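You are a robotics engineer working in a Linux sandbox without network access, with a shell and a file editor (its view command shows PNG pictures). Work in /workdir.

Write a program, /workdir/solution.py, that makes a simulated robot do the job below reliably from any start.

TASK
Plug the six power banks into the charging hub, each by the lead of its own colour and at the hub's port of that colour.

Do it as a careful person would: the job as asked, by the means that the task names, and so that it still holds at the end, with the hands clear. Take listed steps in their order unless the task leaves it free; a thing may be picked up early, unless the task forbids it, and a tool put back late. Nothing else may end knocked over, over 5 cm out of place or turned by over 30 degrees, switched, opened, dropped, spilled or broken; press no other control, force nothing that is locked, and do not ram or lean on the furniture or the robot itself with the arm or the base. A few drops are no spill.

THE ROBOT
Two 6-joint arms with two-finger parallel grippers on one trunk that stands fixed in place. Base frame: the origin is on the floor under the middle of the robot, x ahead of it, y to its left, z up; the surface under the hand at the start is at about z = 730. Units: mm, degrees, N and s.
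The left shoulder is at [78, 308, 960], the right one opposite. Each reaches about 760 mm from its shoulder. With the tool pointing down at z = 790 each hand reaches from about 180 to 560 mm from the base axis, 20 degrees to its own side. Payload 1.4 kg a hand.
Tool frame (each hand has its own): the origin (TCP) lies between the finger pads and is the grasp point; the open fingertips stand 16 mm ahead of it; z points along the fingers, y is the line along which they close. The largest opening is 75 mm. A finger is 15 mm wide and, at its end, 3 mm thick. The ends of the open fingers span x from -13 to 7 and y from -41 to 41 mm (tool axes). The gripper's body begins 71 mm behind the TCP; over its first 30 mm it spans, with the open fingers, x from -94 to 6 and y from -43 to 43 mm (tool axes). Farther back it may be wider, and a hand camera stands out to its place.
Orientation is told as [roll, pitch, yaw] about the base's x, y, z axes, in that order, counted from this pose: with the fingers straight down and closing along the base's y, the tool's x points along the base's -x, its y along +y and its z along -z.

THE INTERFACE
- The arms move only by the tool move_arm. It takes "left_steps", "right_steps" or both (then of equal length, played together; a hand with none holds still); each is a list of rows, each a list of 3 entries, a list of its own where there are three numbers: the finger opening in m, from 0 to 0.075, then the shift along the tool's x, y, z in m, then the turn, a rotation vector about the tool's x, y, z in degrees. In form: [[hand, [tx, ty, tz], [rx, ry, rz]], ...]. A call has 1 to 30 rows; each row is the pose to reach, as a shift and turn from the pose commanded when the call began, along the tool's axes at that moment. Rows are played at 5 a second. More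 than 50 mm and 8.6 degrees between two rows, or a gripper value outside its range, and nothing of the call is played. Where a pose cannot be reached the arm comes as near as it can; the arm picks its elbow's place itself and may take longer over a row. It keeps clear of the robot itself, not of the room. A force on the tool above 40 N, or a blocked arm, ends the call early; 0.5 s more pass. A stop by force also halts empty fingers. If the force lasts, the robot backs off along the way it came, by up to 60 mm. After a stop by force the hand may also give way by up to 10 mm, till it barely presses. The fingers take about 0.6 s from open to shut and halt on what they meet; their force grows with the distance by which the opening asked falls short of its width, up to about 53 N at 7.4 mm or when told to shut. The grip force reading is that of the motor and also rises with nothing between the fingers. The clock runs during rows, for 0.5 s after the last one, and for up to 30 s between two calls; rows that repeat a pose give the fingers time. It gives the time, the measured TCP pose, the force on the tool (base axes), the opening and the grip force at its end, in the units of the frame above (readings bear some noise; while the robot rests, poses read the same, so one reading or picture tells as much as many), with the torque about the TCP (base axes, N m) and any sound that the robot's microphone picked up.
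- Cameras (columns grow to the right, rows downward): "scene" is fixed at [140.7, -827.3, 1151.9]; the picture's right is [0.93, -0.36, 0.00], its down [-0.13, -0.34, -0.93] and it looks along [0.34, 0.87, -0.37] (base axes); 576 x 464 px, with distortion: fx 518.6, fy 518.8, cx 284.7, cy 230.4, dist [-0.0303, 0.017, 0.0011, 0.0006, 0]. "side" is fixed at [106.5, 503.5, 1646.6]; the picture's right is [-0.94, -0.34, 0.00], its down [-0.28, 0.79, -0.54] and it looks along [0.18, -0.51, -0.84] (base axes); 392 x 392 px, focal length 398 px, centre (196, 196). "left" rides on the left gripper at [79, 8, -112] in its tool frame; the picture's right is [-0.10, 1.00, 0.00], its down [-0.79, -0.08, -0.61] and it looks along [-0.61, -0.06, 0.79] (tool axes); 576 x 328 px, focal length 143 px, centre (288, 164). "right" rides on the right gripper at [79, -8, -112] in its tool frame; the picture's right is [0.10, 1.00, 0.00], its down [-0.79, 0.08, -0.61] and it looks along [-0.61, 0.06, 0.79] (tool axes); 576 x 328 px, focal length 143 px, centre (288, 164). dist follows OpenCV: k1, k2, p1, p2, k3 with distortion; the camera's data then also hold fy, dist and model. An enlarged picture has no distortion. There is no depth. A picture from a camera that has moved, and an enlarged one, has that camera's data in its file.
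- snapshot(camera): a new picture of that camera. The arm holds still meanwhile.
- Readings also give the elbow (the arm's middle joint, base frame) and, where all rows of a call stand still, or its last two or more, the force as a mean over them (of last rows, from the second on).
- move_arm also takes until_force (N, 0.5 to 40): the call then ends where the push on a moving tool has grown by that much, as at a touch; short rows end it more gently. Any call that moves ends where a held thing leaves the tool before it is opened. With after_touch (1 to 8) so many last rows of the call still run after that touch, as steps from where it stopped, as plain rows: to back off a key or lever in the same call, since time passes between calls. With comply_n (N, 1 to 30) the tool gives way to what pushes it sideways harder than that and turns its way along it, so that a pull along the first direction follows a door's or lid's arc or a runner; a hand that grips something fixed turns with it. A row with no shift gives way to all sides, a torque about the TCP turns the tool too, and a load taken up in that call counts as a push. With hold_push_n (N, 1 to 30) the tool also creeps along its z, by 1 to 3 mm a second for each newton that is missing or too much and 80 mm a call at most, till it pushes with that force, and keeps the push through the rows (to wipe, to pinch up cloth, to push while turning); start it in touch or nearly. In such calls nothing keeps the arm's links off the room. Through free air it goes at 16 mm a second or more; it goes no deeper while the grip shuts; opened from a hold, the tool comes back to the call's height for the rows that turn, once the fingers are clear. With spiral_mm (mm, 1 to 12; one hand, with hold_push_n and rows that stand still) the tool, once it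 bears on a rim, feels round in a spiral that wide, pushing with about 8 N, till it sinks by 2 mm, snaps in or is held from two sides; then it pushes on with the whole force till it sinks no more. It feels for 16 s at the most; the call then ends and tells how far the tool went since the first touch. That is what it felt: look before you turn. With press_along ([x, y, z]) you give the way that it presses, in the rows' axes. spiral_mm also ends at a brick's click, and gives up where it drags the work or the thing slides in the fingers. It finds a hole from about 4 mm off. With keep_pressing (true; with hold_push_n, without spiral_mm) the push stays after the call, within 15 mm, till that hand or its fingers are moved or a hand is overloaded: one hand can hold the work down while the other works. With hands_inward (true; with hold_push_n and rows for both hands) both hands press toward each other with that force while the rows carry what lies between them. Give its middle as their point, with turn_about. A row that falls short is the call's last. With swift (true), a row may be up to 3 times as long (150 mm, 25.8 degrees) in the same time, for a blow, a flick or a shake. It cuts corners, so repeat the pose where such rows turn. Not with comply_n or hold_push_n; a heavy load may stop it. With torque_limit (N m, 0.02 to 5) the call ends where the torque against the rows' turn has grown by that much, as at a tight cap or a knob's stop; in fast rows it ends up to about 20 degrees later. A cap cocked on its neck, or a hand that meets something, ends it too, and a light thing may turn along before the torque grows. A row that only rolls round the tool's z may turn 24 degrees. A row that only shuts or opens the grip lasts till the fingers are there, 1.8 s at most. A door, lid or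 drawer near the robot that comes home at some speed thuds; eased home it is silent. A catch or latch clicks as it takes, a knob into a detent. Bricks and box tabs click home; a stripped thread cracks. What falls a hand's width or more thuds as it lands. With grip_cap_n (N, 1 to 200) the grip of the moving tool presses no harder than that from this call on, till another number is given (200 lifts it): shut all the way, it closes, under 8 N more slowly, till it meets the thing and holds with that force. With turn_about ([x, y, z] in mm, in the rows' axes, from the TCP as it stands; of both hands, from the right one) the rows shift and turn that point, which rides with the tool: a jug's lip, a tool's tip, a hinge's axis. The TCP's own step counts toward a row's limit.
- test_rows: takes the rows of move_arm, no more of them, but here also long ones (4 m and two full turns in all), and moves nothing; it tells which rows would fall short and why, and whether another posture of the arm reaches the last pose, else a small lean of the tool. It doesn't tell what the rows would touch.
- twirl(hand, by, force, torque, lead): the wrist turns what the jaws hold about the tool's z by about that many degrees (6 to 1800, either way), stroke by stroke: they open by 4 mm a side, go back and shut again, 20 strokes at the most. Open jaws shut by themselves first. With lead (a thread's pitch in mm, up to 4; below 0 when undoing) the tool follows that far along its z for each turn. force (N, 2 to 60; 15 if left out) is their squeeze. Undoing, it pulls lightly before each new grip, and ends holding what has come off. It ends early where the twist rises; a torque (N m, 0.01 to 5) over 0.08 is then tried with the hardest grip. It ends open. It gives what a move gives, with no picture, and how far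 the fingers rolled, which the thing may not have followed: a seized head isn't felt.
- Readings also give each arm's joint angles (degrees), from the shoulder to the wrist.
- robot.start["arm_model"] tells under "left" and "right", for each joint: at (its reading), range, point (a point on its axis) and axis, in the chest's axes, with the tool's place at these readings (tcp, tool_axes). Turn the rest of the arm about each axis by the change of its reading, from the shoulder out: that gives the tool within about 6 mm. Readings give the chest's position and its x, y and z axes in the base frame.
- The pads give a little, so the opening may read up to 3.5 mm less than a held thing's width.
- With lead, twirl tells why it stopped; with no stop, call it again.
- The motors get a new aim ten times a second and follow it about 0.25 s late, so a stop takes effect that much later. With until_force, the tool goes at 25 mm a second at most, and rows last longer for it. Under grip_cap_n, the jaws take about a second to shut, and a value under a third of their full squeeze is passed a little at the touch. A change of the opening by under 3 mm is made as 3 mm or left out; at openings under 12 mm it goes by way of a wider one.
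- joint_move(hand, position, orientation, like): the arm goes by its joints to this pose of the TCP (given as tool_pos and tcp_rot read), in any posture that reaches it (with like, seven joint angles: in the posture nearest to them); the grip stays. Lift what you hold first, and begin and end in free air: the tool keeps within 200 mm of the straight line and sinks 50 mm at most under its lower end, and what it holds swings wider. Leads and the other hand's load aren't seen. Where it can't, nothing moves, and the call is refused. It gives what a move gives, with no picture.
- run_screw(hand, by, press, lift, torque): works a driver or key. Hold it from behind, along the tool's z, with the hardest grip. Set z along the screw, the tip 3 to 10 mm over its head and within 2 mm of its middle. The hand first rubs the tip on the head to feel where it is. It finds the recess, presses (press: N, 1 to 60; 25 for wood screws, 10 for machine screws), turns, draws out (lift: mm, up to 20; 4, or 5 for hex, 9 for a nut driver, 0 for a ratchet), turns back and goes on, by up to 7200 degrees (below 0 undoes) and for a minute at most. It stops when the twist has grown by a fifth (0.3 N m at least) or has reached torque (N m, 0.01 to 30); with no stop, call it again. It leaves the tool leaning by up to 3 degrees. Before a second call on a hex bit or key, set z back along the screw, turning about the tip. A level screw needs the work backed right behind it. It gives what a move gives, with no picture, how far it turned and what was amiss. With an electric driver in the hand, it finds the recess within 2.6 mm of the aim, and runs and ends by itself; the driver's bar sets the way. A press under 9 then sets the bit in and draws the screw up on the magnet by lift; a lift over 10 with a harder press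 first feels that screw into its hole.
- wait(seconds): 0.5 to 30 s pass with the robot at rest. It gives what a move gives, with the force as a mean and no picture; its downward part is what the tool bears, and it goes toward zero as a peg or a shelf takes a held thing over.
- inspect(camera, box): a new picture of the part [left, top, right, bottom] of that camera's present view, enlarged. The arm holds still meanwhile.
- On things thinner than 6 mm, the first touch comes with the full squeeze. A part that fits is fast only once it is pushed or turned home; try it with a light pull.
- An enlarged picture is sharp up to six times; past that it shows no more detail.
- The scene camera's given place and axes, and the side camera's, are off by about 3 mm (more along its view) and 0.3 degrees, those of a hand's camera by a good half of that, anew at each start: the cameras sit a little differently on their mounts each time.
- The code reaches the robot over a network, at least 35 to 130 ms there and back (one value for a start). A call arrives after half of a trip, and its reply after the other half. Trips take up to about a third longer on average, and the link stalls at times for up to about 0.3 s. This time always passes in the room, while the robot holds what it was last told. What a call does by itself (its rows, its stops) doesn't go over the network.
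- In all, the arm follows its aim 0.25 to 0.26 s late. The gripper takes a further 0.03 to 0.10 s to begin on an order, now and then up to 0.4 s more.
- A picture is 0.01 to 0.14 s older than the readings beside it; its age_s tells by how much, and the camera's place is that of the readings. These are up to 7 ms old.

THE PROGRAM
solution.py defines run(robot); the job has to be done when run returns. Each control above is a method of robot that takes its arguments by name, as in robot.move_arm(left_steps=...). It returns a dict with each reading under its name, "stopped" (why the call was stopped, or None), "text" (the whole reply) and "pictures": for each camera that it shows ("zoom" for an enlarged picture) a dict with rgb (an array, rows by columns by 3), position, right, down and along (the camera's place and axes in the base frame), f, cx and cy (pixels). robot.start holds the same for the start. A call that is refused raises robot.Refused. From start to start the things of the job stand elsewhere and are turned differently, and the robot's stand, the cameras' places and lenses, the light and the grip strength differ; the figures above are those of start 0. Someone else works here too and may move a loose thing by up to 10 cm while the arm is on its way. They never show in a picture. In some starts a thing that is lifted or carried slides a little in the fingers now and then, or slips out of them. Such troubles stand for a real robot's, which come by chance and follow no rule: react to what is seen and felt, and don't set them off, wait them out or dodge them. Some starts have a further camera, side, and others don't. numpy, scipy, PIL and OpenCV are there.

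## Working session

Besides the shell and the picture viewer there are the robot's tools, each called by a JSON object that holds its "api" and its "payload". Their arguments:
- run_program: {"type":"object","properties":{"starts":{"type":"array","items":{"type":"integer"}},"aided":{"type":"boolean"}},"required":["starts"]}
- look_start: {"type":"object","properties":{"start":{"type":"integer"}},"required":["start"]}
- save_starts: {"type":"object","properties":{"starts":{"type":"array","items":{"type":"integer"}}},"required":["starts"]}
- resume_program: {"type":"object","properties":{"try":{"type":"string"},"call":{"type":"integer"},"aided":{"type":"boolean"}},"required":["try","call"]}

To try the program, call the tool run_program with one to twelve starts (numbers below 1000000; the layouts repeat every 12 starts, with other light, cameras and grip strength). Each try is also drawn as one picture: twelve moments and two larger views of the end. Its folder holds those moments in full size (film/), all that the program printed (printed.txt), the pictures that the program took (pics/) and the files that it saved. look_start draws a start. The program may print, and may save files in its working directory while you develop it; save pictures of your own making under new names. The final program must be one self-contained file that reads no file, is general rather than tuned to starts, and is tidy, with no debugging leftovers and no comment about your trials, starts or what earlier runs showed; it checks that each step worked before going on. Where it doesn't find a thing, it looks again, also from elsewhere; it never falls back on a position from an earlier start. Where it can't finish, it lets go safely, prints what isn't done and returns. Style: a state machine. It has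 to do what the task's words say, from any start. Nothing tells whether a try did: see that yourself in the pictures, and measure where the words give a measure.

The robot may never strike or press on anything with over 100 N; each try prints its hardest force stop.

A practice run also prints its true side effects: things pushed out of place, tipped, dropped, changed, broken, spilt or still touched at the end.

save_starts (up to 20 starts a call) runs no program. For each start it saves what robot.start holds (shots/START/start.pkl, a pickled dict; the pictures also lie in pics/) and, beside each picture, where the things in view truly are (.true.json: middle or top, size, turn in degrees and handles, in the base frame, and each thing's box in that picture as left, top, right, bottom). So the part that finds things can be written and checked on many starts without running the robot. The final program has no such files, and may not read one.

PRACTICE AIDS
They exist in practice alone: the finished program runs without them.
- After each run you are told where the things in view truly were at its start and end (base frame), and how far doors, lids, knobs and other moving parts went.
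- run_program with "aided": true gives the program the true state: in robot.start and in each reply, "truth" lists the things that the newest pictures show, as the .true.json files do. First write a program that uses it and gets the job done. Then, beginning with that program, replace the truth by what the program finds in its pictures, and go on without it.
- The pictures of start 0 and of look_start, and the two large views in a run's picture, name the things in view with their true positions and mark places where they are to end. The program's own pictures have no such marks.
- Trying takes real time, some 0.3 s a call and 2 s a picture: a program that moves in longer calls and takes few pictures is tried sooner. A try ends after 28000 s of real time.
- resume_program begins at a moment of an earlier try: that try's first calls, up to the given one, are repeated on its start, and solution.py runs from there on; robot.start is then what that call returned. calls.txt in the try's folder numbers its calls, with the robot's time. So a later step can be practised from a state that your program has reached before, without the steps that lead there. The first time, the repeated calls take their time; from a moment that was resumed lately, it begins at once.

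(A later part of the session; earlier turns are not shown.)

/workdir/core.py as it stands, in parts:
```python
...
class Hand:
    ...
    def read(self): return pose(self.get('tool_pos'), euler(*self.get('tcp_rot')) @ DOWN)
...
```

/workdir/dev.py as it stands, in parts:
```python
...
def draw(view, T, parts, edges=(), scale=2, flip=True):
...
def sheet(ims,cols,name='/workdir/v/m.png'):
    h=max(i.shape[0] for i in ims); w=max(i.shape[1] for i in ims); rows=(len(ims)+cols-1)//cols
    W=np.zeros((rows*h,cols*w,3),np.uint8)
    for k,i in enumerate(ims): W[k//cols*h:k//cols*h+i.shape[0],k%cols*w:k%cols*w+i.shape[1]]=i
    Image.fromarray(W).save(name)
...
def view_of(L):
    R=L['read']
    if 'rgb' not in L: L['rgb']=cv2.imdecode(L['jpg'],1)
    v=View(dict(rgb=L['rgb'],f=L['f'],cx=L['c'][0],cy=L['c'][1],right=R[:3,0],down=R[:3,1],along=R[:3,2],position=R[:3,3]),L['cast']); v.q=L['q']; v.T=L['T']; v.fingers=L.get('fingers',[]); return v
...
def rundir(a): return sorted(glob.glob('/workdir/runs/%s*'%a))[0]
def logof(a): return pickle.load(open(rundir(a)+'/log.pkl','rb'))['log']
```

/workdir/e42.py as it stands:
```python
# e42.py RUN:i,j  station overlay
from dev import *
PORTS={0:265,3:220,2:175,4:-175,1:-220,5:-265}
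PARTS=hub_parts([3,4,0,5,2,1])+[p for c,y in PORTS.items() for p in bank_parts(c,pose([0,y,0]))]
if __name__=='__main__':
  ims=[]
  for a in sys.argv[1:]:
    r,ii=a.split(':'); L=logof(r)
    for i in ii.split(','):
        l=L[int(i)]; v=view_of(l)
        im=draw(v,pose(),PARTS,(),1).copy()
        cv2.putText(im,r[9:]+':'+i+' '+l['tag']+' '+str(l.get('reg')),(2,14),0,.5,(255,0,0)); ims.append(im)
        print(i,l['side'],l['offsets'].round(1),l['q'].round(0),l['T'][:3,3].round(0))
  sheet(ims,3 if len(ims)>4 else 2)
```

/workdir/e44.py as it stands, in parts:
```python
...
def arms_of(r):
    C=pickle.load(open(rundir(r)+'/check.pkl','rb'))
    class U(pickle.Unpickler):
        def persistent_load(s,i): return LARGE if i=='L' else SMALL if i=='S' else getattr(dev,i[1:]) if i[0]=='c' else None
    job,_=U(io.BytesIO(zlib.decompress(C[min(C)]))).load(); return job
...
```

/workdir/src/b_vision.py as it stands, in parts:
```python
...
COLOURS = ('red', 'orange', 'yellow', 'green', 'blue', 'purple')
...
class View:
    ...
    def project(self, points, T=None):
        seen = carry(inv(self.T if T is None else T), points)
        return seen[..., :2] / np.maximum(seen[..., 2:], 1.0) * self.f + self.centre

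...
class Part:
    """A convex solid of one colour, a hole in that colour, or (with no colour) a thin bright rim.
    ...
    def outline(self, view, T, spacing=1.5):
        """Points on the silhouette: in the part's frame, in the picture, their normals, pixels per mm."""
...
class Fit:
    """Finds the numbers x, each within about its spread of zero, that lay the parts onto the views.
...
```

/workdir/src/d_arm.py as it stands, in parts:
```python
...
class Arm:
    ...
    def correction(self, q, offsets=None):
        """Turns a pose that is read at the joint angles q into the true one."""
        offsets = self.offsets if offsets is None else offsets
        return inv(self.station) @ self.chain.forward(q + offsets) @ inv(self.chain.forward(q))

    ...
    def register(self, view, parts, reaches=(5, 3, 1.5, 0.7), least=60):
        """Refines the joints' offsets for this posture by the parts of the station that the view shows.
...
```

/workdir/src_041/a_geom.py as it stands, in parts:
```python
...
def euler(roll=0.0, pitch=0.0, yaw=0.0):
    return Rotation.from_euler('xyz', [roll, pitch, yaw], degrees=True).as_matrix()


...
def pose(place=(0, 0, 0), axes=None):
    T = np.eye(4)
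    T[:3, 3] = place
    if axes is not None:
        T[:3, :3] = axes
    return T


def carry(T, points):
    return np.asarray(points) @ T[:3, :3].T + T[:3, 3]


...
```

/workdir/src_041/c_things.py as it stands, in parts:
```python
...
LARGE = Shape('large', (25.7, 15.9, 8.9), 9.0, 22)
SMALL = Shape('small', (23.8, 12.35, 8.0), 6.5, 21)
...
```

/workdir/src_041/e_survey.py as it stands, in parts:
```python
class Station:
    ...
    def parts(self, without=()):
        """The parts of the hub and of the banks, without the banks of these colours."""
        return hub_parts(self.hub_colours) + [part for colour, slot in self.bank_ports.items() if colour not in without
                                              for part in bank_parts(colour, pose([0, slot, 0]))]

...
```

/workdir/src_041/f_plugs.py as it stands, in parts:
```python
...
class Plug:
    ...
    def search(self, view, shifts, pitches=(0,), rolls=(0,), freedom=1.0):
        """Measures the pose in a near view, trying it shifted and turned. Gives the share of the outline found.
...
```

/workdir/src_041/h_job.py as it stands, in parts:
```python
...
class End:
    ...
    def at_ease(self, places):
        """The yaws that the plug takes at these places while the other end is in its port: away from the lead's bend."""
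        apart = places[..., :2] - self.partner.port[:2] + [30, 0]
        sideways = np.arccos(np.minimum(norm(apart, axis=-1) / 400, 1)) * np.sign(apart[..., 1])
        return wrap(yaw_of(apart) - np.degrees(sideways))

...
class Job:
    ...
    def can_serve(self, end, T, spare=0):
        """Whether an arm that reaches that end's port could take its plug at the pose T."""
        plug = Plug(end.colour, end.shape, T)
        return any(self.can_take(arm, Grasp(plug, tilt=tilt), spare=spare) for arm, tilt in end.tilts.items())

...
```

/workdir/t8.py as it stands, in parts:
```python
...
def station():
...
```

View /workdir/v/m.png

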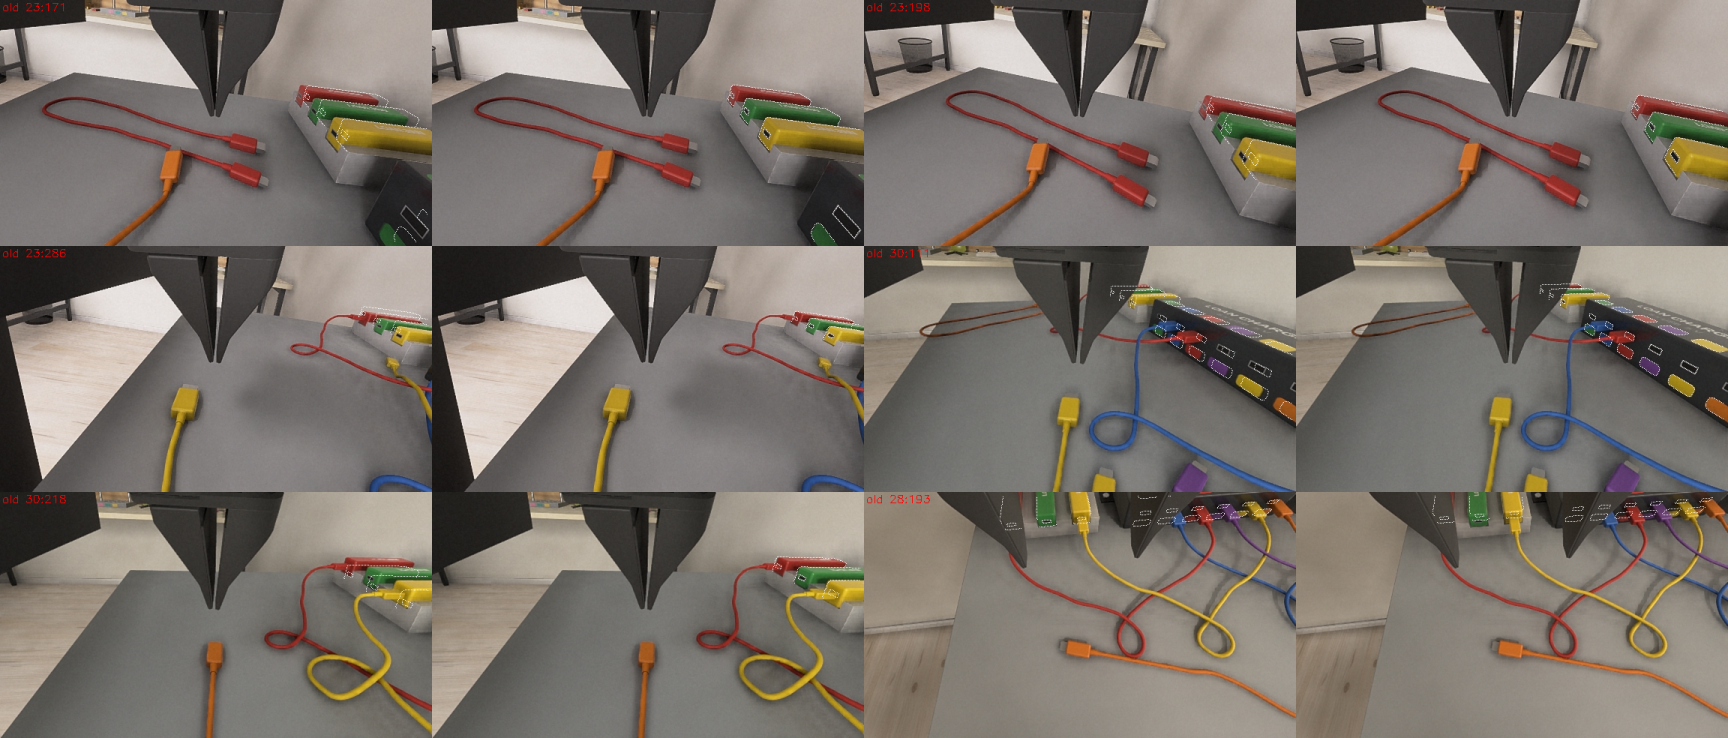

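```bash
cd /workdir; cat > e46.py <<'EOF'
from e44 import *
def job2(r):
    J=arms_of(r); A={a.side:a for a in J.arms}; out=[]; n=0; L=logof(r); colour=None
    for i,l in enumerate(L):
        if 'colour' in l: colour,shape=l['colour'],l['shape']
        if 'reg' not in l or not(l['tag'] in('align','push') or (l['tag']=='offer' and l['f']>340)): continue
        a=A[l['side']]; a.offsets=l['offsets']; v=view_of(l); v.T=a.correction(v.q)@v.read
        others=set(J.station.bank_ports)-{colour}; y=J.station.bank_ports[colour]
        P=J.station.parts(without=others)
        if l['tag']=='offer' and l['f']>400: ok=a.register(v,P,(3,1.5,.7),least=14 if shape=='small' else 45); k='sig'
        else:
            if shape=='small': P=J.station.parts(without={c for c in others if abs(J.station.bank_ports[c]-y)>100})
            ok=a.register(v,P,(2,1,.6),least=35); k=l['tag'][:3]
        n+=1; p=np.array([0,np.clip(v.T[1,3],-265,265),33]); sc=v.f/norm(p-v.T[:3,3])
        d=norm(v.project(p)-v.project(p,l['T']))/sc
        if d>1.2 or ok!=l['reg']:
            m=[Fit([v],J.station.parts(),lambda x,_:v.T@inv(T),[1e-3],(1,)).matched for T in (l['T'],v.T)]
            out.append('%s%d %d>%d d%.1f %d>%d'%(k,i,l['reg'],ok,d,*m))
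    return r+' n%d '%n+' | '.join(out)
RUNS='041_start26 041_start28 041_start30 036_start15 036_start23 036_start12 036_start14 036_start18 036_start16 037_start13 037_start17 037_start19 037_start20 037_start21 037_start22'.split()
for s in mp.Pool(4).map(job2,RUNS): print(s)
EOF
time python e46.py
```

```text
041_start26 n116 sig350 0>1 d10.4 3>141 | off351 0>1 d10.0 0>189 | ali352 0>1 d9.2 0>116 | ali353 0>1 d9.3 1>168 | ali354 0>1 d9.8 0>172 | ali355 0>1 d9.2 0>175 | ali356 0>1 d9.3 0>175 | pus357 0>1 d8.6 0>164 | sig387 1>1 d7.1 19>160 | off388 0>1 d9.1 1>232 | ali389 0>1 d8.4 1>174 | ali390 0>1 d8.6 0>175 | ali391 0>1 d8.9 0>172 | pus392 0>1 d7.5 5>150
041_start28 n86 off67 1>1 d2.1 31>103 | ali69 1>1 d3.5 33>114 | pus70 1>1 d3.5 29>98
041_start30 n79 off25 1>1 d2.1 31>86 | ali26 1>1 d1.8 41>86 | ali27 1>1 d1.8 36>102 | ali28 1>1 d1.8 41>105 | ali29 1>1 d1.4 31>114 | ali30 1>1 d1.7 36>107 | ali31 1>1 d1.7 37>106 | pus32 1>1 d1.7 36>102 | ali272 1>1 d1.2 11>54 | pus273 1>1 d1.3 3>47
036_start15 n64 pus97 1>1 d1.4 23>72 | ali192 1>1 d1.2 51>86 | pus193 1>1 d1.3 46>83
036_start23 n89 off53 1>1 d2.8 34>78 | ali54 1>1 d3.8 22>70 | ali55 1>1 d3.5 16>65 | pus56 1>1 d3.0 13>66 | pus69 1>1 d1.5 57>101 | off156 1>1 d2.3 46>130 | ali157 1>1 d2.5 14>86 | ali158 1>1 d2.4 10>74 | ali159 1>1 d2.3 8>75 | ali160 1>1 d2.0 1>63 | ali161 1>1 d2.0 1>64 | ali162 1>1 d2.1 1>53 | ali163 1>1 d2.0 1>50 | ali164 1>1 d2.1 2>68 | pus165 1>1 d2.1 1>66
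036_start12 n66 sig182 0>1 d8.9 2>24 | ali184 0>1 d5.8 0>34 | ali185 0>1 d6.6 1>39 | ali186 0>1 d5.8 0>37 | pus187 0>1 d6.8 2>38 | ali192 1>1 d1.5 19>46
036_start14 n67 off38 1>1 d3.5 13>73 | ali39 1>1 d3.3 23>73 | ali40 1>1 d3.2 23>73 | pus41 1>1 d3.3 21>97 | sig157 1>1 d2.9 82>149 | off158 1>1 d1.8 102>153 | ali159 1>1 d1.8 74>127 | pus160 1>1 d1.9 73>111
036_start18 n63 off24 1>1 d2.7 11>79 | ali25 1>1 d2.7 10>79 | ali26 1>1 d2.2 12>81 | ali27 1>1 d2.2 11>87 | pus28 1>1 d2.9 11>74 | ali183 0>1 d0.6 25>47 | pus184 0>1 d0.8 18>37 | off219 1>1 d1.7 46>94 | ali220 1>1 d1.8 3>52 | ali221 1>1 d1.9 7>46 | ali222 1>1 d1.9 6>47 | pus223 1>1 d1.9 0>49
036_start16 n63 off148 1>1 d2.3 10>64 | ali149 1>1 d2.3 21>65 | ali150 1>1 d1.8 26>61 | ali151 1>1 d2.3 17>66 | pus152 1>1 d2.4 19>88
037_start13 n65 
037_start17 n68 off68 1>1 d1.3 25>72 | ali69 1>1 d2.1 31>80 | ali70 1>1 d1.6 20>78 | ali71 1>1 d2.1 18>78 | ali72 1>1 d1.9 23>82 | pus73 1>1 d1.8 28>83 | ali186 1>1 d1.2 9>46 | ali188 1>1 d1.3 12>53 | ali189 1>1 d1.3 11>55
037_start19 n80 pus135 1>1 d1.2 64>86 | off139 1>1 d1.8 42>57 | ali141 1>1 d1.6 38>96 | pus142 1>1 d2.2 24>88
037_start20 n72 off49 1>1 d1.2 70>99 | ali50 1>1 d1.2 40>74 | sig216 0>1 d9.6 3>161
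037_start21 n61 off116 1>1 d1.2 55>68 | ali117 1>1 d2.0 38>81 | pus118 1>1 d1.8 41>75 | off122 1>1 d2.5 22>66 | ali123 1>1 d2.9 11>74 | ali124 1>1 d1.9 13>61 | ali125 1>1 d2.9 7>67 | pus126 1>1 d2.8 6>79
037_start22 n64 off218 1>1 d1.6 56>101 | ali219 1>1 d1.5 15>60 | ali220 1>1 d1.5 17>58 | ali221 0>1 d1.8 8>51 | pus222 1>1 d1.4 17>49 | off226 1>1 d1.7 56>93 | ali227 1>1 d1.8 16>50 | ali228 1>1 d1.9 18>67 | pus229 1>1 d1.8 4>57
real	1m12.877s
user	2m20.138s
sys	0m1.473s
```

```bash
cd /workdir; python e42.py 036_start14:37,38,40 036_start18:23,24,26 036_start23:155,156,160; grep -B1 -A12 "held.*#36$" runs/036_start14/out.txt | cut -c1-150;  grep -A10 "held.*#22$" runs/036_start18/out.txt | cut -c1-150
```

```text
37 right [-1.7  0.5  1.7  2.4  0.6  1. ] [ -2.  28. 123.  -5.  90.  -2.] [-178. -269.  106.]
38 right [-1.5  0.4  1.9  2.3  0.5  1. ] [ -3.  31. 118.  -4.  90.  -2.] [-160. -275.  103.]
40 right [-2.1  0.4  2.2  2.   0.1  0.8] [ -2.  32. 115.  -1.  90.  -2.] [-152. -272.  105.]
23 left [-0.7 -0.7  0.8  2.1  1.5  1.8] [-10.  30. 119.  -1.  86.  -9.] [-178.  268.  108.]
24 left [-0.7 -0.7  0.8  2.1  1.5  1.8] [-10.  33. 115.  -1.  86.  -8.] [-159.  270.  102.]
26 left [-1.  -0.3  0.9  1.5  0.7  1.7] [ -9.  35. 113.  -2.  88.  -8.] [-151.  267.   97.]
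155 right [ 0.6  0.1  2.3 -1.   1.1  1. ] [ 12.  33. 112.   3.  97.  14.] [-156. -221.  110.]
156 right [ 0.7 -0.2  2.2 -1.1  1.7  0.6] [ 11.  35. 107.   7.  97.  14.] [-146. -221.  114.]
160 right [ 0.8 -0.6  2.3 -0.7  1.8  0.6] [ 12.  41. 106.   4.  98.  14.] [-144. -217.   83.]
> offer  @85 103s
  held 0.61 [-0.2 0.4 -0.3] [0.3 -0.4 1.0] gap 11.2 seat [0.3 0.4 1.4 0.3 0.1 1.0] #36
  bank orange [-1.2 -217.0 0.5] 0.3 15
  bank blue [-1.6 -171.8 1.0] -0.5 43
  sighted True #37
  tip [-0.2 0.8 -1.2] #39 
  tip [0.6 0.8 0.3] #40 
  go [0.6 0.8 0.3]
  tip [0.5 0.7 -0.2] #41 
  F 21
> offer  @101 127s
  held 0.61 [1.2 -0.1 -0.6] [0.1 -0.6 0.5] gap 11.2 seat [2.1 0.3 0.5 0.4 -0.5 1.5] #43
  bank orange [1.3 -220.0 0.2] 0.3 24
  bank blue [0.3 -174.5 0.3] -0.8 51
  held 0.69 [-1.2 -0.7 0.7] [-1.5 -0.2 -1.5] gap 11.5 seat [-0.2 -0.7 1.9 -1.5 0.3 -1.5] #22
  bank yellow [2.1 171.9 1.3] 1.0 49
  bank green [1.7 217.6 0.8] -0.3 25
  sighted False #23
  tip [3.1 -0.9 0.5] #25 
  held 0.67 [0.1 -0.1 0.1] [-0.6 1.2 -0.3] gap 11.5 seat [-2.4 -0.6 3.1 -2.1 1.5 -1.8] #22
  tip [0.9 0.4 -1.4] #26 
  tip [0.8 0.3 -0.2] #27 
  go [0.7 0.3 -0.2]
  tip [0.7 0.3 -0.6] #28 
  F 21
> offer  @65 73s
  held 0.69 [1.1 0.1 -0.7] [0.4 -0.5 -0.3] gap 11.5 seat [-1.6 -0.6 2.5 -1.7 1.0 -2.2] #30
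  bank yellow [2.1 174.1 0.7] 1.0 47
  bank green [0.3 220.4 0.1] -0.0 24
  sighted True #31
```

View /workdir/v/m.png

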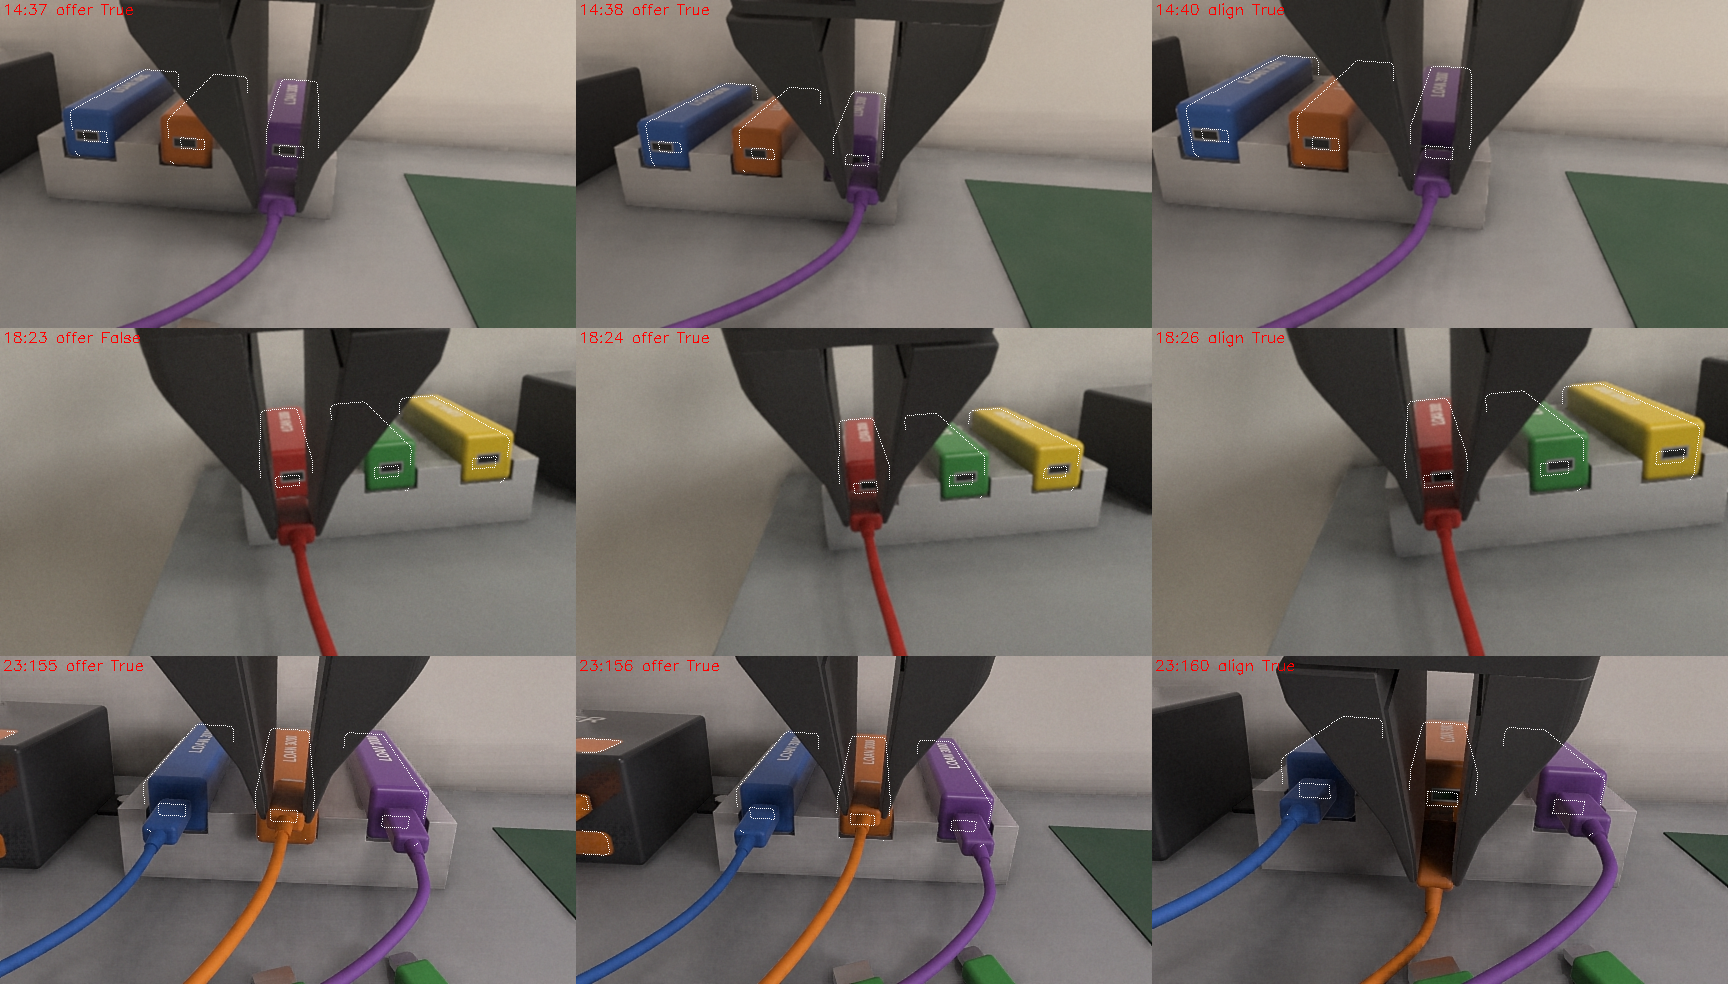

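```bash
cd /workdir; cat > e47.py <<'EOF'
from e44 import *
import re
def job2(r):
    J=arms_of(r); A={a.side:a for a in J.arms}; out=[]; L=logof(r); txt=open(rundir(r)+'/out.txt').read()
    for blk in txt.split('> offer')[1:]:
        blk=blk.split('\n>')[0]
        m=re.search(r'#(\d+) \w*\n((?:   !.*\n)*)  tip .*#(\d+) \w*\n  F 21',re.sub(r'  (go|held).*\n','',blk))
        if not m: continue
        res=[]
        for i in int(m[1]),int(m[3]):
            l=L[i]; a=A[l['side']]; a.offsets=l['offsets']; v=view_of(l); v.T=a.correction(v.q)@v.read
            port=np.array([0,J.station.bank_ports[l['colour']],33]); tip=carry(l['plug'],SMALL.tip)
            a.register(v,J.station.parts(),(3,1.5,.7),least=35)
            new=carry(v.T@inv(l['T']),tip)
            res+=[*(tip-port),*(new-port)]
        out.append((r,int(m[1]),COLOURS[l['colour']][0],'snap' in m[2],np.array(res)))
    return out
RUNS='041_start26 041_start28 041_start30 036_start15 036_start23 036_start12 036_start14 036_start18 036_start16 037_start13 037_start17 037_start19 037_start20 037_start21 037_start22'.split()
R=sum(mp.Pool(4).map(job2,RUNS),[])
pickle.dump(R,open('v/R.pkl','wb'))
X=np.array([x[4] for x in R if x[3]]); print(len(X)); print('before old/new, after old/new'); print(X.mean(0)); print(X.std(0))
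for x in R:
    if not x[3] or abs(x[4][1]-x[4][4])>.8 or abs(x[4][2]-x[4][5])>.8: print(x[:4],x[4][:3].round(1),x[4][3:6].round(1),'|',x[4][6:9].round(1),x[4][9:].round(1))
EOF
time python e47.py
```

```text
87
before old/new, after old/new
[ 0.13 -0.03  0.3   0.26  0.04  0.01  6.95 -0.06  1.42  7.12  0.02  1.08]
[0.92 0.57 0.53 1.18 0.84 0.62 0.57 1.04 1.01 1.06 1.19 0.97]
('041_start26', 297, 'y', False) [ 0.4 -0.6  0.3] [ 1.6 -1.1 -0.1] | [ 0.8 -0.1  0.2] [ 1.7 -0.4 -0.1]
('041_start26', 309, 'y', False) [ 0.7 -0.6 -0.1] [ 1.8 -1.  -0.3] | [ 0.3 -0.5  0.4] [ 1.5 -1.1  0.1]
('041_start26', 322, 'y', False) [ 1.  -0.4 -1.5] [ 2.  -0.7 -1.7] | [ 0.8 -0.3 -1.4] [ 1.8 -0.7 -1.6]
('041_start26', 356, 'y', False) [-0.1  0.8  1.1] [6.  2.2 9. ] | [ 1.1 -0.3 -5.6] [7.1 1.3 1.8]
('041_start26', 377, 'y', False) [ 0.5 -0.4  0.3] [ 1.2 -0.6 -0. ] | [ 0.3 -0.7 -7.3] [ 1.3 -1.2 -7.7]
('041_start26', 383, 'y', False) [-0.1 -0.5 -0.3] [ 1.5 -1.2 -0.7] | [ 0.3 -1.5 -7. ] [ 1.6 -2.1 -7.3]
('041_start26', 391, 'y', False) [-0.1 -0.6  0.2] [3.3 2.  8. ] | [ 0.9 -0.4 -4.8] [3.6 1.9 1.9]
('041_start26', 411, 'y', False) [ 0.6 -0.5  0.6] [ 2.3 -1.1 -0.1] | [ 0.5 -0.4 -1.1] [ 2.2 -1.  -1.7]
('041_start26', 547, 'g', True) [-0.  -0.6 -0.9] [ 1.2 -0.6 -1.8] | [ 7.7 -0.4  2.6] [ 8.8 -0.4  1.6]
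('041_start28', 69, 'r', True) [ 0.2  0.4 -0.1] [ 1.9 -3.1 -0.8] | [6.6 0.3 0.2] [ 8.8 -3.2 -0.3]
('041_start28', 204, 'o', False) [ 0.1 -0.6 -0.6] [ 1.1  0.2 -1.2] | [ 0.2 -0.7 -0.6] [ 1.1 -0.  -1.4]
('041_start28', 257, 'g', True) [ 2.   0.  -0.3] [ 1.9  1.1 -0.4] | [ 6.1 -1.8  2.2] [ 5.6 -0.8  2. ]
('041_start30', 31, 'r', False) [ 0.7  0.  -0.3] [ 1.9  1.9 -0.9] | [ 1.  -0.1 -0.9] [ 1.8  2.1 -1.3]
('041_start30', 37, 'r', False) [ 2.   0.2 -0.4] [ 2.4  0.2 -0.6] | [ 0.6 -0.2  0.2] [ 1.7 -0.5 -0.3]
('041_start30', 226, 'o', False) [-0.5  0.2 -0.1] [-0.7  0.3  0.7] | [4.  0.  0.1] [ 3.3 -0.1  0.7]
('041_start30', 272, 'g', True) [ 0.3 -0.5 -0.5] [-0.   0.7 -0.3] | [ 7.2 -1.6  0.2] [ 7.  -0.2  0.9]
('036_start15', 96, 'p', True) [ 0.8  0.7 -0.8] [ 0.8 -0.1 -1.2] | [7.5 1.6 3.1] [7.7 1.1 1.8]
('036_start15', 192, 'r', True) [ 2.8  0.7 -0.2] [ 3.1 -0.3 -1. ] | [ 7.8 -0.2  0.4] [ 8.5 -1.5  0. ]
('036_start23', 55, 'p', False) [ 0.9  0.2 -0.9] [-2.  -3.4 -0.2] | [ 0.8 -0.1 -0.6] [-1.8 -3.3 -0.2]
('036_start23', 61, 'p', False) [-0.1 -0.8  0.2] [-0.5 -0.2 -0.5] | [ 0.7 -0.1 -0.9] [ 0.2  0.  -0.5]
('036_start23', 68, 'p', True) [-1.4 -0.5  1.1] [-0.4  0.2  0.1] | [6.4 0.3 4.2] [7.7 1.4 2.3]
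('036_start23', 150, 'o', False) [1.7 0.8 0.2] [-0.   0.9  0.4] | [2.9 0.7 0.5] [1.4 0.8 0.7]
('036_start23', 164, 'o', False) [ 0.6  1.  -1.1] [-1.2  2.3 -2. ] | [ 0.6  1.6 -1.2] [-1.3  3.  -2.2]
('036_start12', 186, 'p', False) [ 0.7  0.3 -0.5] [ 0.7  0.3 -0.5] | [ 1.   0.5 -0.9] [-3.2 -4.6 -3.8]
('036_start12', 194, 'p', True) [-0.1  0.3  0.4] [ 0.4  0.2 -0.5] | [8.2 1.5 2.5] [7.5 1.3 1.7]
('036_start14', 40, 'p', False) [0.6 0.8 0.3] [ 0.9 -2.6  0.1] | [ 0.5  0.7 -0.2] [ 1.5 -2.5 -0.7]
('036_start14', 118, 'r', True) [1.5 0.4 0.4] [ 2.3  0.3 -0.5] | [ 7.2 -1.   1.1] [ 8.  -1.   0.5]
('036_start14', 159, 'y', True) [ 3.3 -0.  -0.4] [-0.6  1.8  0.5] | [6.6 0.2 0.1] [2.8 2.1 1.1]
('036_start14', 190, 'o', False) [ 1.  -0.5 -0.4] [-0.2 -0.6 -0.9] | [ 0.7 -0.7  0. ] [-0.5 -0.8 -0.5]
('036_start18', 27, 'r', False) [ 0.8  0.3 -0.2] [ 0.6  2.4 -0.8] | [ 0.7  0.3 -0.6] [ 0.3  2.6 -1.2]
('036_start18', 132, 'p', True) [-0.1  0.5  1. ] [-0.4 -0.4  1.1] | [5.9 1.1 0.7] [5.7 0.3 0.3]
('036_start18', 222, 'g', True) [ 0.8 -0.6 -0.3] [-1.6  1.3  0.5] | [ 7.2 -1.6  1.9] [4.8 0.2 2.5]
('036_start16', 151, 'p', False) [ 0.3  0.6 -0.8] [ 1.3 -1.8 -1.3] | [ 0.6  1.2 -1.4] [ 2.  -1.1 -2.1]
('036_start16', 197, 'g', True) [ 0.8 -0.8  0.8] [-0.2  0.1  0.5] | [ 7.4 -1.3  1.4] [ 6.5 -0.4  1.1]
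('037_start13', 144, 'p', True) [0.1 0.9 0.6] [ 1.1  1.2 -0.2] | [6.9 0.9 0.4] [7.  0.9 0. ]
('037_start17', 72, 'p', False) [ 0.8 -0.2  0.2] [-0.7 -1.3 -1. ] | [ 0.5 -0.5  0.7] [-0.9 -1.6 -0.5]
('037_start17', 189, 'g', True) [ 0.3 -1.7 -0.3] [-1.4 -0.4  0.4] | [ 7.9 -1.1  2.7] [6.2 0.2 3.3]
('037_start19', 134, 'p', False) [ 1.7 -0.4 -1. ] [ 1.6 -0.4 -2.2] | [ 0.2 -1.  -0.2] [ 0.3 -0.8 -1.5]
('037_start19', 141, 'p', True) [-0.5 -0.4 -0.7] [-0.1  1.2 -1. ] | [ 7.2 -0.8  2.4] [8.1 1.4 1.3]
('037_start19', 272, 'g', False) [ 0.6  0.1 -0.5] [-0.2  1.  -0.6] | [ 0.6 -0.1 -0.6] [-0.2  0.8 -0.7]
('037_start19', 281, 'g', False) [ 0.   1.1 -0.8] [-0.   1.6 -0.9] | [ 0.5  1.6 -0.8] [ 0.3  2.  -0.9]
('037_start20', 50, 'g', True) [ 2.  -0.7 -1. ] [0.1 0.5 0.1] | [ 7.4 -1.2  2.3] [ 5.6 -0.   3.3]
('037_start21', 117, 'p', False) [ 2.1 -0.9  0.3] [ 0.9 -0.9 -1.3] | [0.8 0.2 1.1] [ 0.   0.3 -0.6]
('037_start21', 125, 'p', True) [0.1 0.7 0.3] [-0.6  3.1 -1.3] | [ 6.3 -0.1  1. ] [5.1 2.1 0.2]
('037_start22', 44, 'p', True) [0.1 0.6 0.4] [-0.1 -0.1 -0.5] | [7.8 0.  3.1] [ 7.3 -0.6  2.2]
('037_start22', 105, 'r', True) [-1.3 -0.3 -0.2] [ 0.8  0.3 -1.1] | [ 6.5 -0.9  0.8] [ 9.1 -0.9 -0. ]
('037_start22', 185, 'o', True) [ 0.4  0.2 -0.4] [ 1.5  0.3 -1.5] | [6.5 0.4 2.7] [7.8 0.5 1.7]
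('037_start22', 221, 'g', False) [ 0.8  0.  -0.8] [-0.1  1.8 -0.2] | [ 0.7  0.7 -1.1] [-0.4  2.1 -0.6]
('037_start22', 228, 'g', True) [ 0.4  0.  -0.3] [-1.2  1.8 -0.1] | [ 7.7 -0.8  2.4] [6.3 0.9 2.6]
real	0m14.713s
user	0m27.637s
sys	0m0.728s
```

```bash
cd /workdir; cat > e48.py <<'EOF'
from e44 import *
ims=[]
for arg in sys.argv[1:]:
    r,ii=arg.split(':'); J=arms_of(r); A={a.side:a for a in J.arms}; L=logof(r)
    for i in ii.split(','):
        l=L[int(i)]; a=A[l['side']]; a.offsets=l['offsets']; v=view_of(l)
        def pic(T):
            w=view_of(l); w.T=T; w.rgb=(255*(w.rgb/255.)**.7).astype(np.uint8); im=draw(w,pose(),PARTS,(),2,False); 
            if 'plug' in l:
                w.T=l['T']
                for u in Part(SMALL.body,0).outline(w,l['plug'],.5)[1]: cv2.circle(im,tuple(int(x) for x in (u+.5)*2-.5),0,(0,255,255),-1)
            im=im[::-1,::-1][90:450,150:1000].copy(); cv2.putText(im,r[9:]+':'+i,(2,14),0,.5,(255,0,0)); return im
        ims.append(pic(l['T']))
        v.T=a.correction(v.q)@v.read; ok=a.register(v,J.station.parts(),(3,1.5,.7),least=35); ims.append(pic(v.T))
sheet(ims,2)
EOF
python e48.py 041_start28:69 037_start21:125 036_start14:159
```

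```text
(no output)
```

View /workdir/v/m.png

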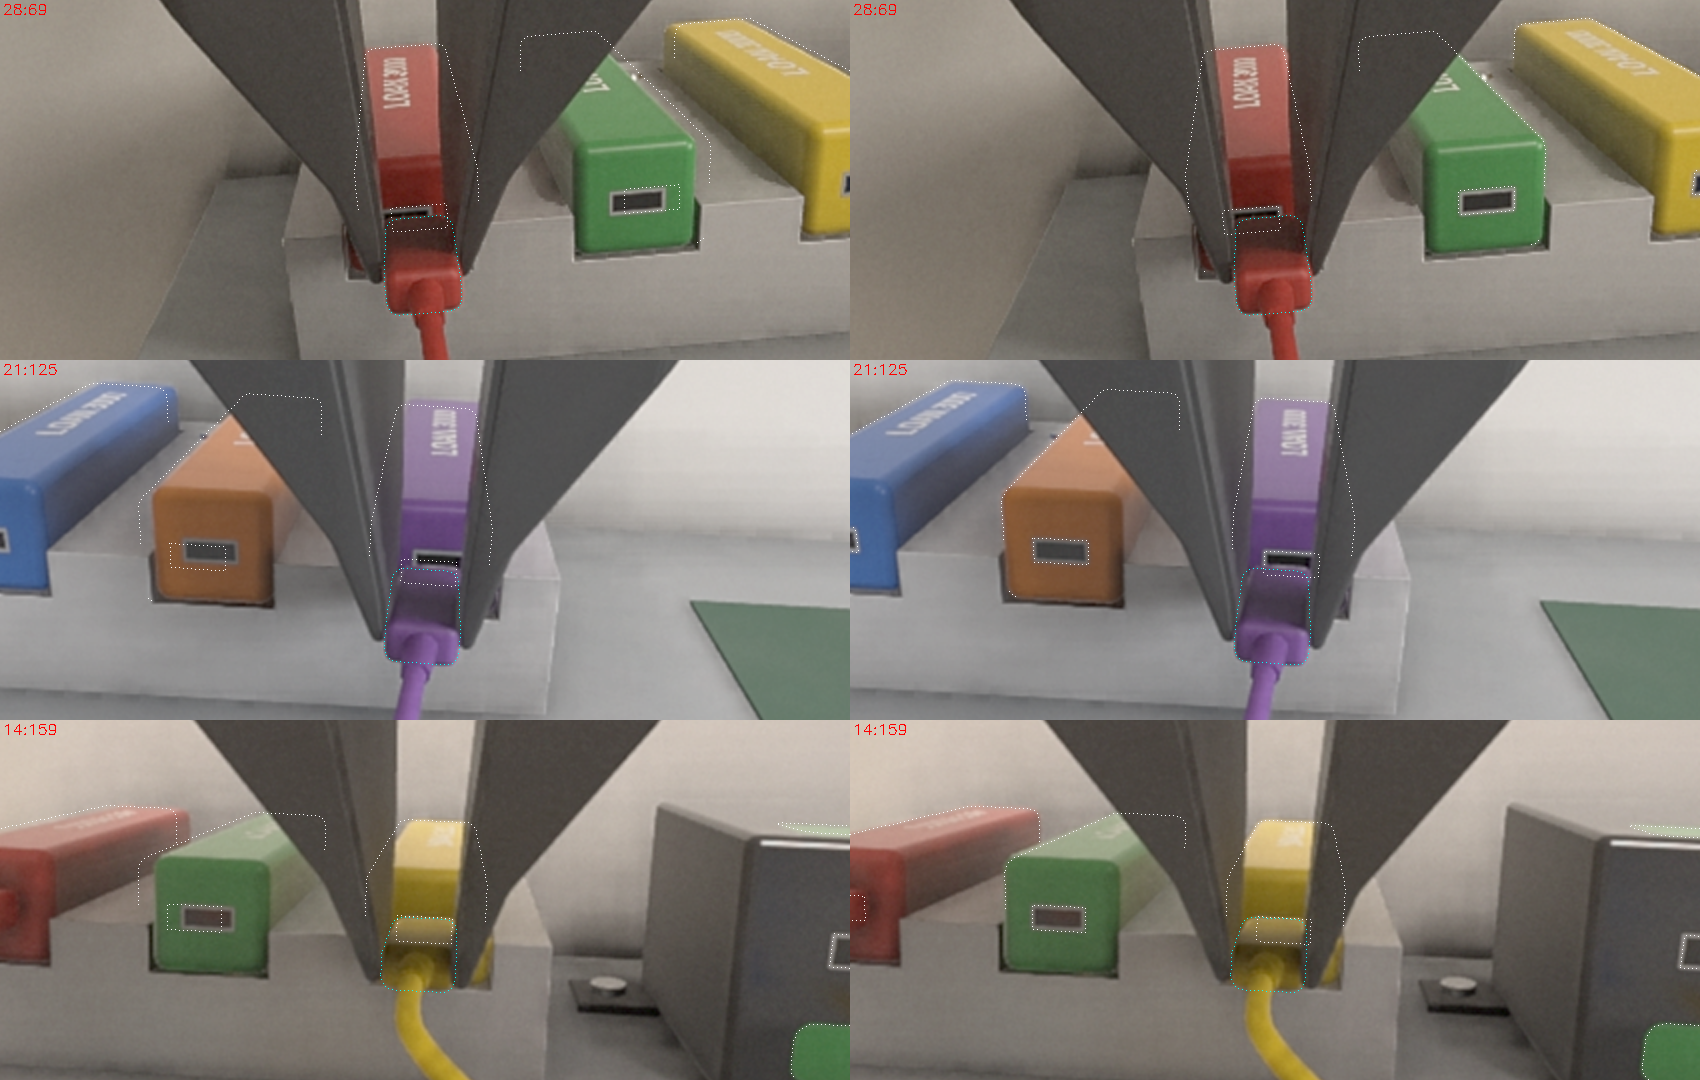

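```bash
cd /workdir; cat > e49.py <<'EOF'
from e44 import *
def at(r,c):
    C=pickle.load(open(rundir(r)+'/check.pkl','rb'))
    class U(pickle.Unpickler):
        def persistent_load(s,i): return LARGE if i=='L' else SMALL if i=='S' else getattr(dev,i[1:]) if i[0]=='c' else None
    return U(io.BytesIO(zlib.decompress(C[c]))).load()[0]
if __name__=='__main__':
    J=at('041_start26',95); e=J.end; print(e.name,[(a.side,t) for a,t in e.tilts.items()],J.arms[0].station[:3,3],J.arms[1].usual_offsets)
    print('     ',' '.join('%9d'%y for y in range(-80,-300,-28)))
    for x in range(-68,-237,-24):
        row=[]
        for y in range(-80,-300,-28):
            lim=[yaw for yaw in range(-40,-121,-10) if J.can_serve(e,pose([x,y,4],euler(yaw=yaw)))]
            row.append('%4d/%4d'%(e.at_ease(np.array([x,y])),min(lim+[0])))
        print('%5d'%x,' '.join(row))
EOF
python e49.py
cat > e50.py <<'EOF'
# settle yaw against at_ease, for plugs whose partner is seated
import glob,re,numpy as np
HUB=dict(zip('gbrpyo',(2.5-np.arange(6))*36)); BANK=dict(r=265,g=220,y=175,b=-175,o=-220,p=-265)
R=[]
for d in sorted(glob.glob('/workdir/runs/03[3-7]*')+glob.glob('/workdir/runs/04[1-9]*')):
    seated=set(); prev=None
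    for blk in open(d+'/out.txt').read().split('> study')[1:]:
        w=blk.split(); c,s=w[0][0],w[1][0]
        m=re.search(r'study \[(.*?)\] \[(.*?)\]',blk)
        if m and (c,'s' if s=='l' else 'l') in seated and prev==(c,s):
            p=np.array(m[1].split(),float); yaw=float(m[2].split()[2]); a=p[:2]-[0,(BANK if s=='l' else HUB)[c]]+[30,0]
            e=(np.degrees(np.arctan2(a[1],a[0])-np.arccos(min(np.hypot(*a)/400,1))*np.sign(a[1]))+180)%360-180
            R.append((np.hypot(*a),d[-2:],c+s,p[0],a[1],e,yaw))
        prev=(c,s) if ' drop ' in blk or 'BAD' in blk else None
        if 'snap' in blk: seated.add((c,s))
seen=set()
for r in sorted(R):
    k=(r[1],r[2],r[0]//20)
    if k not in seen: print('d%.0f %s %s x%.0f dy%.0f ease%.0f got%.0f'%r,' off %.0f'%((r[6]-r[5])*np.sign(r[4])))
    seen.add(k)
EOF
python e50.py
```

```text
purple small plug [('right', 30.0)] [518.2  -66.54 724.76] [-1.77  0.37  1.05  3.5   0.3   1.07]
            -80      -108      -136      -164      -192      -220      -248      -276
  -68  -41/ -70  -37/ -70  -35/ -80  -36/ -80  -38/ -90  -41/ -90  -45/ -90  -49/-100
  -92  -57/ -70  -50/ -70  -47/ -80  -46/ -80  -47/ -90  -48/ -90  -51/ -90  -55/-100
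 -116  -69/ -70  -61/ -70  -57/ -80  -55/ -80  -55/ -80  -56/ -90  -58/ -90  -61/-100
 -140  -78/ -70  -71/ -70  -66/ -70  -64/ -80  -63/ -80  -63/ -90  -65/ -90  -67/-100
 -164  -86/ -60  -79/ -70  -75/ -70  -72/ -80  -70/ -80  -70/ -90  -71/ -90  -74/-100
 -188  -93/ -60  -87/ -60  -82/ -70  -79/ -70  -78/ -80  -77/ -80  -78/ -90  -80/-100
 -212  -99/ -60  -94/ -60  -89/ -70  -86/ -70  -85/ -80  -84/ -80  -85/ -90  -87/-100
 -236 -105/   0 -100/ -60  -96/ -60  -93/ -70  -92/ -70  -91/ -80  -92/ -90  -94/ -90
d95 16 bs x-68 dy87 ease37 got32  off -6
d95 26 ps x-99 dy-66 ease-60 got-81  off 20
d104 26 ps x-111 dy-65 ease-66 got-85  off 18
d110 26 ys x-90 dy-93 ease-49 got-82  off 33
d120 15 bs x-114 dy85 ease62 got59  off -3
d120 26 ys x-92 dy-103 ease-49 got-81  off 32
d122 26 ps x-121 dy-82 ease-66 got-86  off 20
d132 18 pl x-120 dy97 ease62 got87  off 24
d140 26 ps x-135 dy-92 ease-69 got-88  off 19
d141 26 ys x-110 dy-116 ease-55 got-61  off 6
d149 t3 bs x-90 dy-137 ease-46 got-68  off 22
d195 11 ys x-172 dy134 ease76 got107  off 31
d205 14 gs x-150 dy-167 ease-67 got-68  off 2
d221 20 bs x-239 dy73 ease104 got64  off -41
d225 13 os x-232 dy100 ease98 got133  off 35
d235 20 gs x-87 dy-228 ease-50 got-53  off 3
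d248 26 gs x-136 dy-224 ease-63 got-66  off 3
d251 23 os x-136 dy228 ease64 got88  off 24
d256 11 bs x-146 dy229 ease67 got124  off 57
d276 19 rs x-206 dy-213 ease-83 got-60  off -23
d276 22 os x-190 dy225 ease79 got81  off 2
d280 30 os x-211 dy214 ease85 got81  off -4
d280 11 bs x-175 dy240 ease76 got112  off 36
d288 t1 os x-186 dy243 ease79 got78  off -1
d302 19 os x-180 dy262 ease79 got82  off 3
d304 16 gs x-146 dy-281 ease-72 got-75  off 3
d306 17 os x-234 dy228 ease92 got91  off -1
d307 16 os x-153 dy281 ease74 got78  off 4
d307 t3 os x-175 dy271 ease78 got70  off -9
d307 28 os x-146 dy285 ease72 got73  off 1
d311 21 os x-240 dy229 ease93 got93  off -1
d312 13 gs x-128 dy-296 ease-69 got-72  off 3
d314 t9 os x-231 dy242 ease92 got86  off -5
d315 28 gs x-160 dy-287 ease-76 got-79  off 3
d317 t1 gs x-140 dy-298 ease-73 got-75  off 2
d320 20 os x-172 dy287 ease79 got79  off -1
d320 15 os x-176 dy285 ease80 got74  off -7
```

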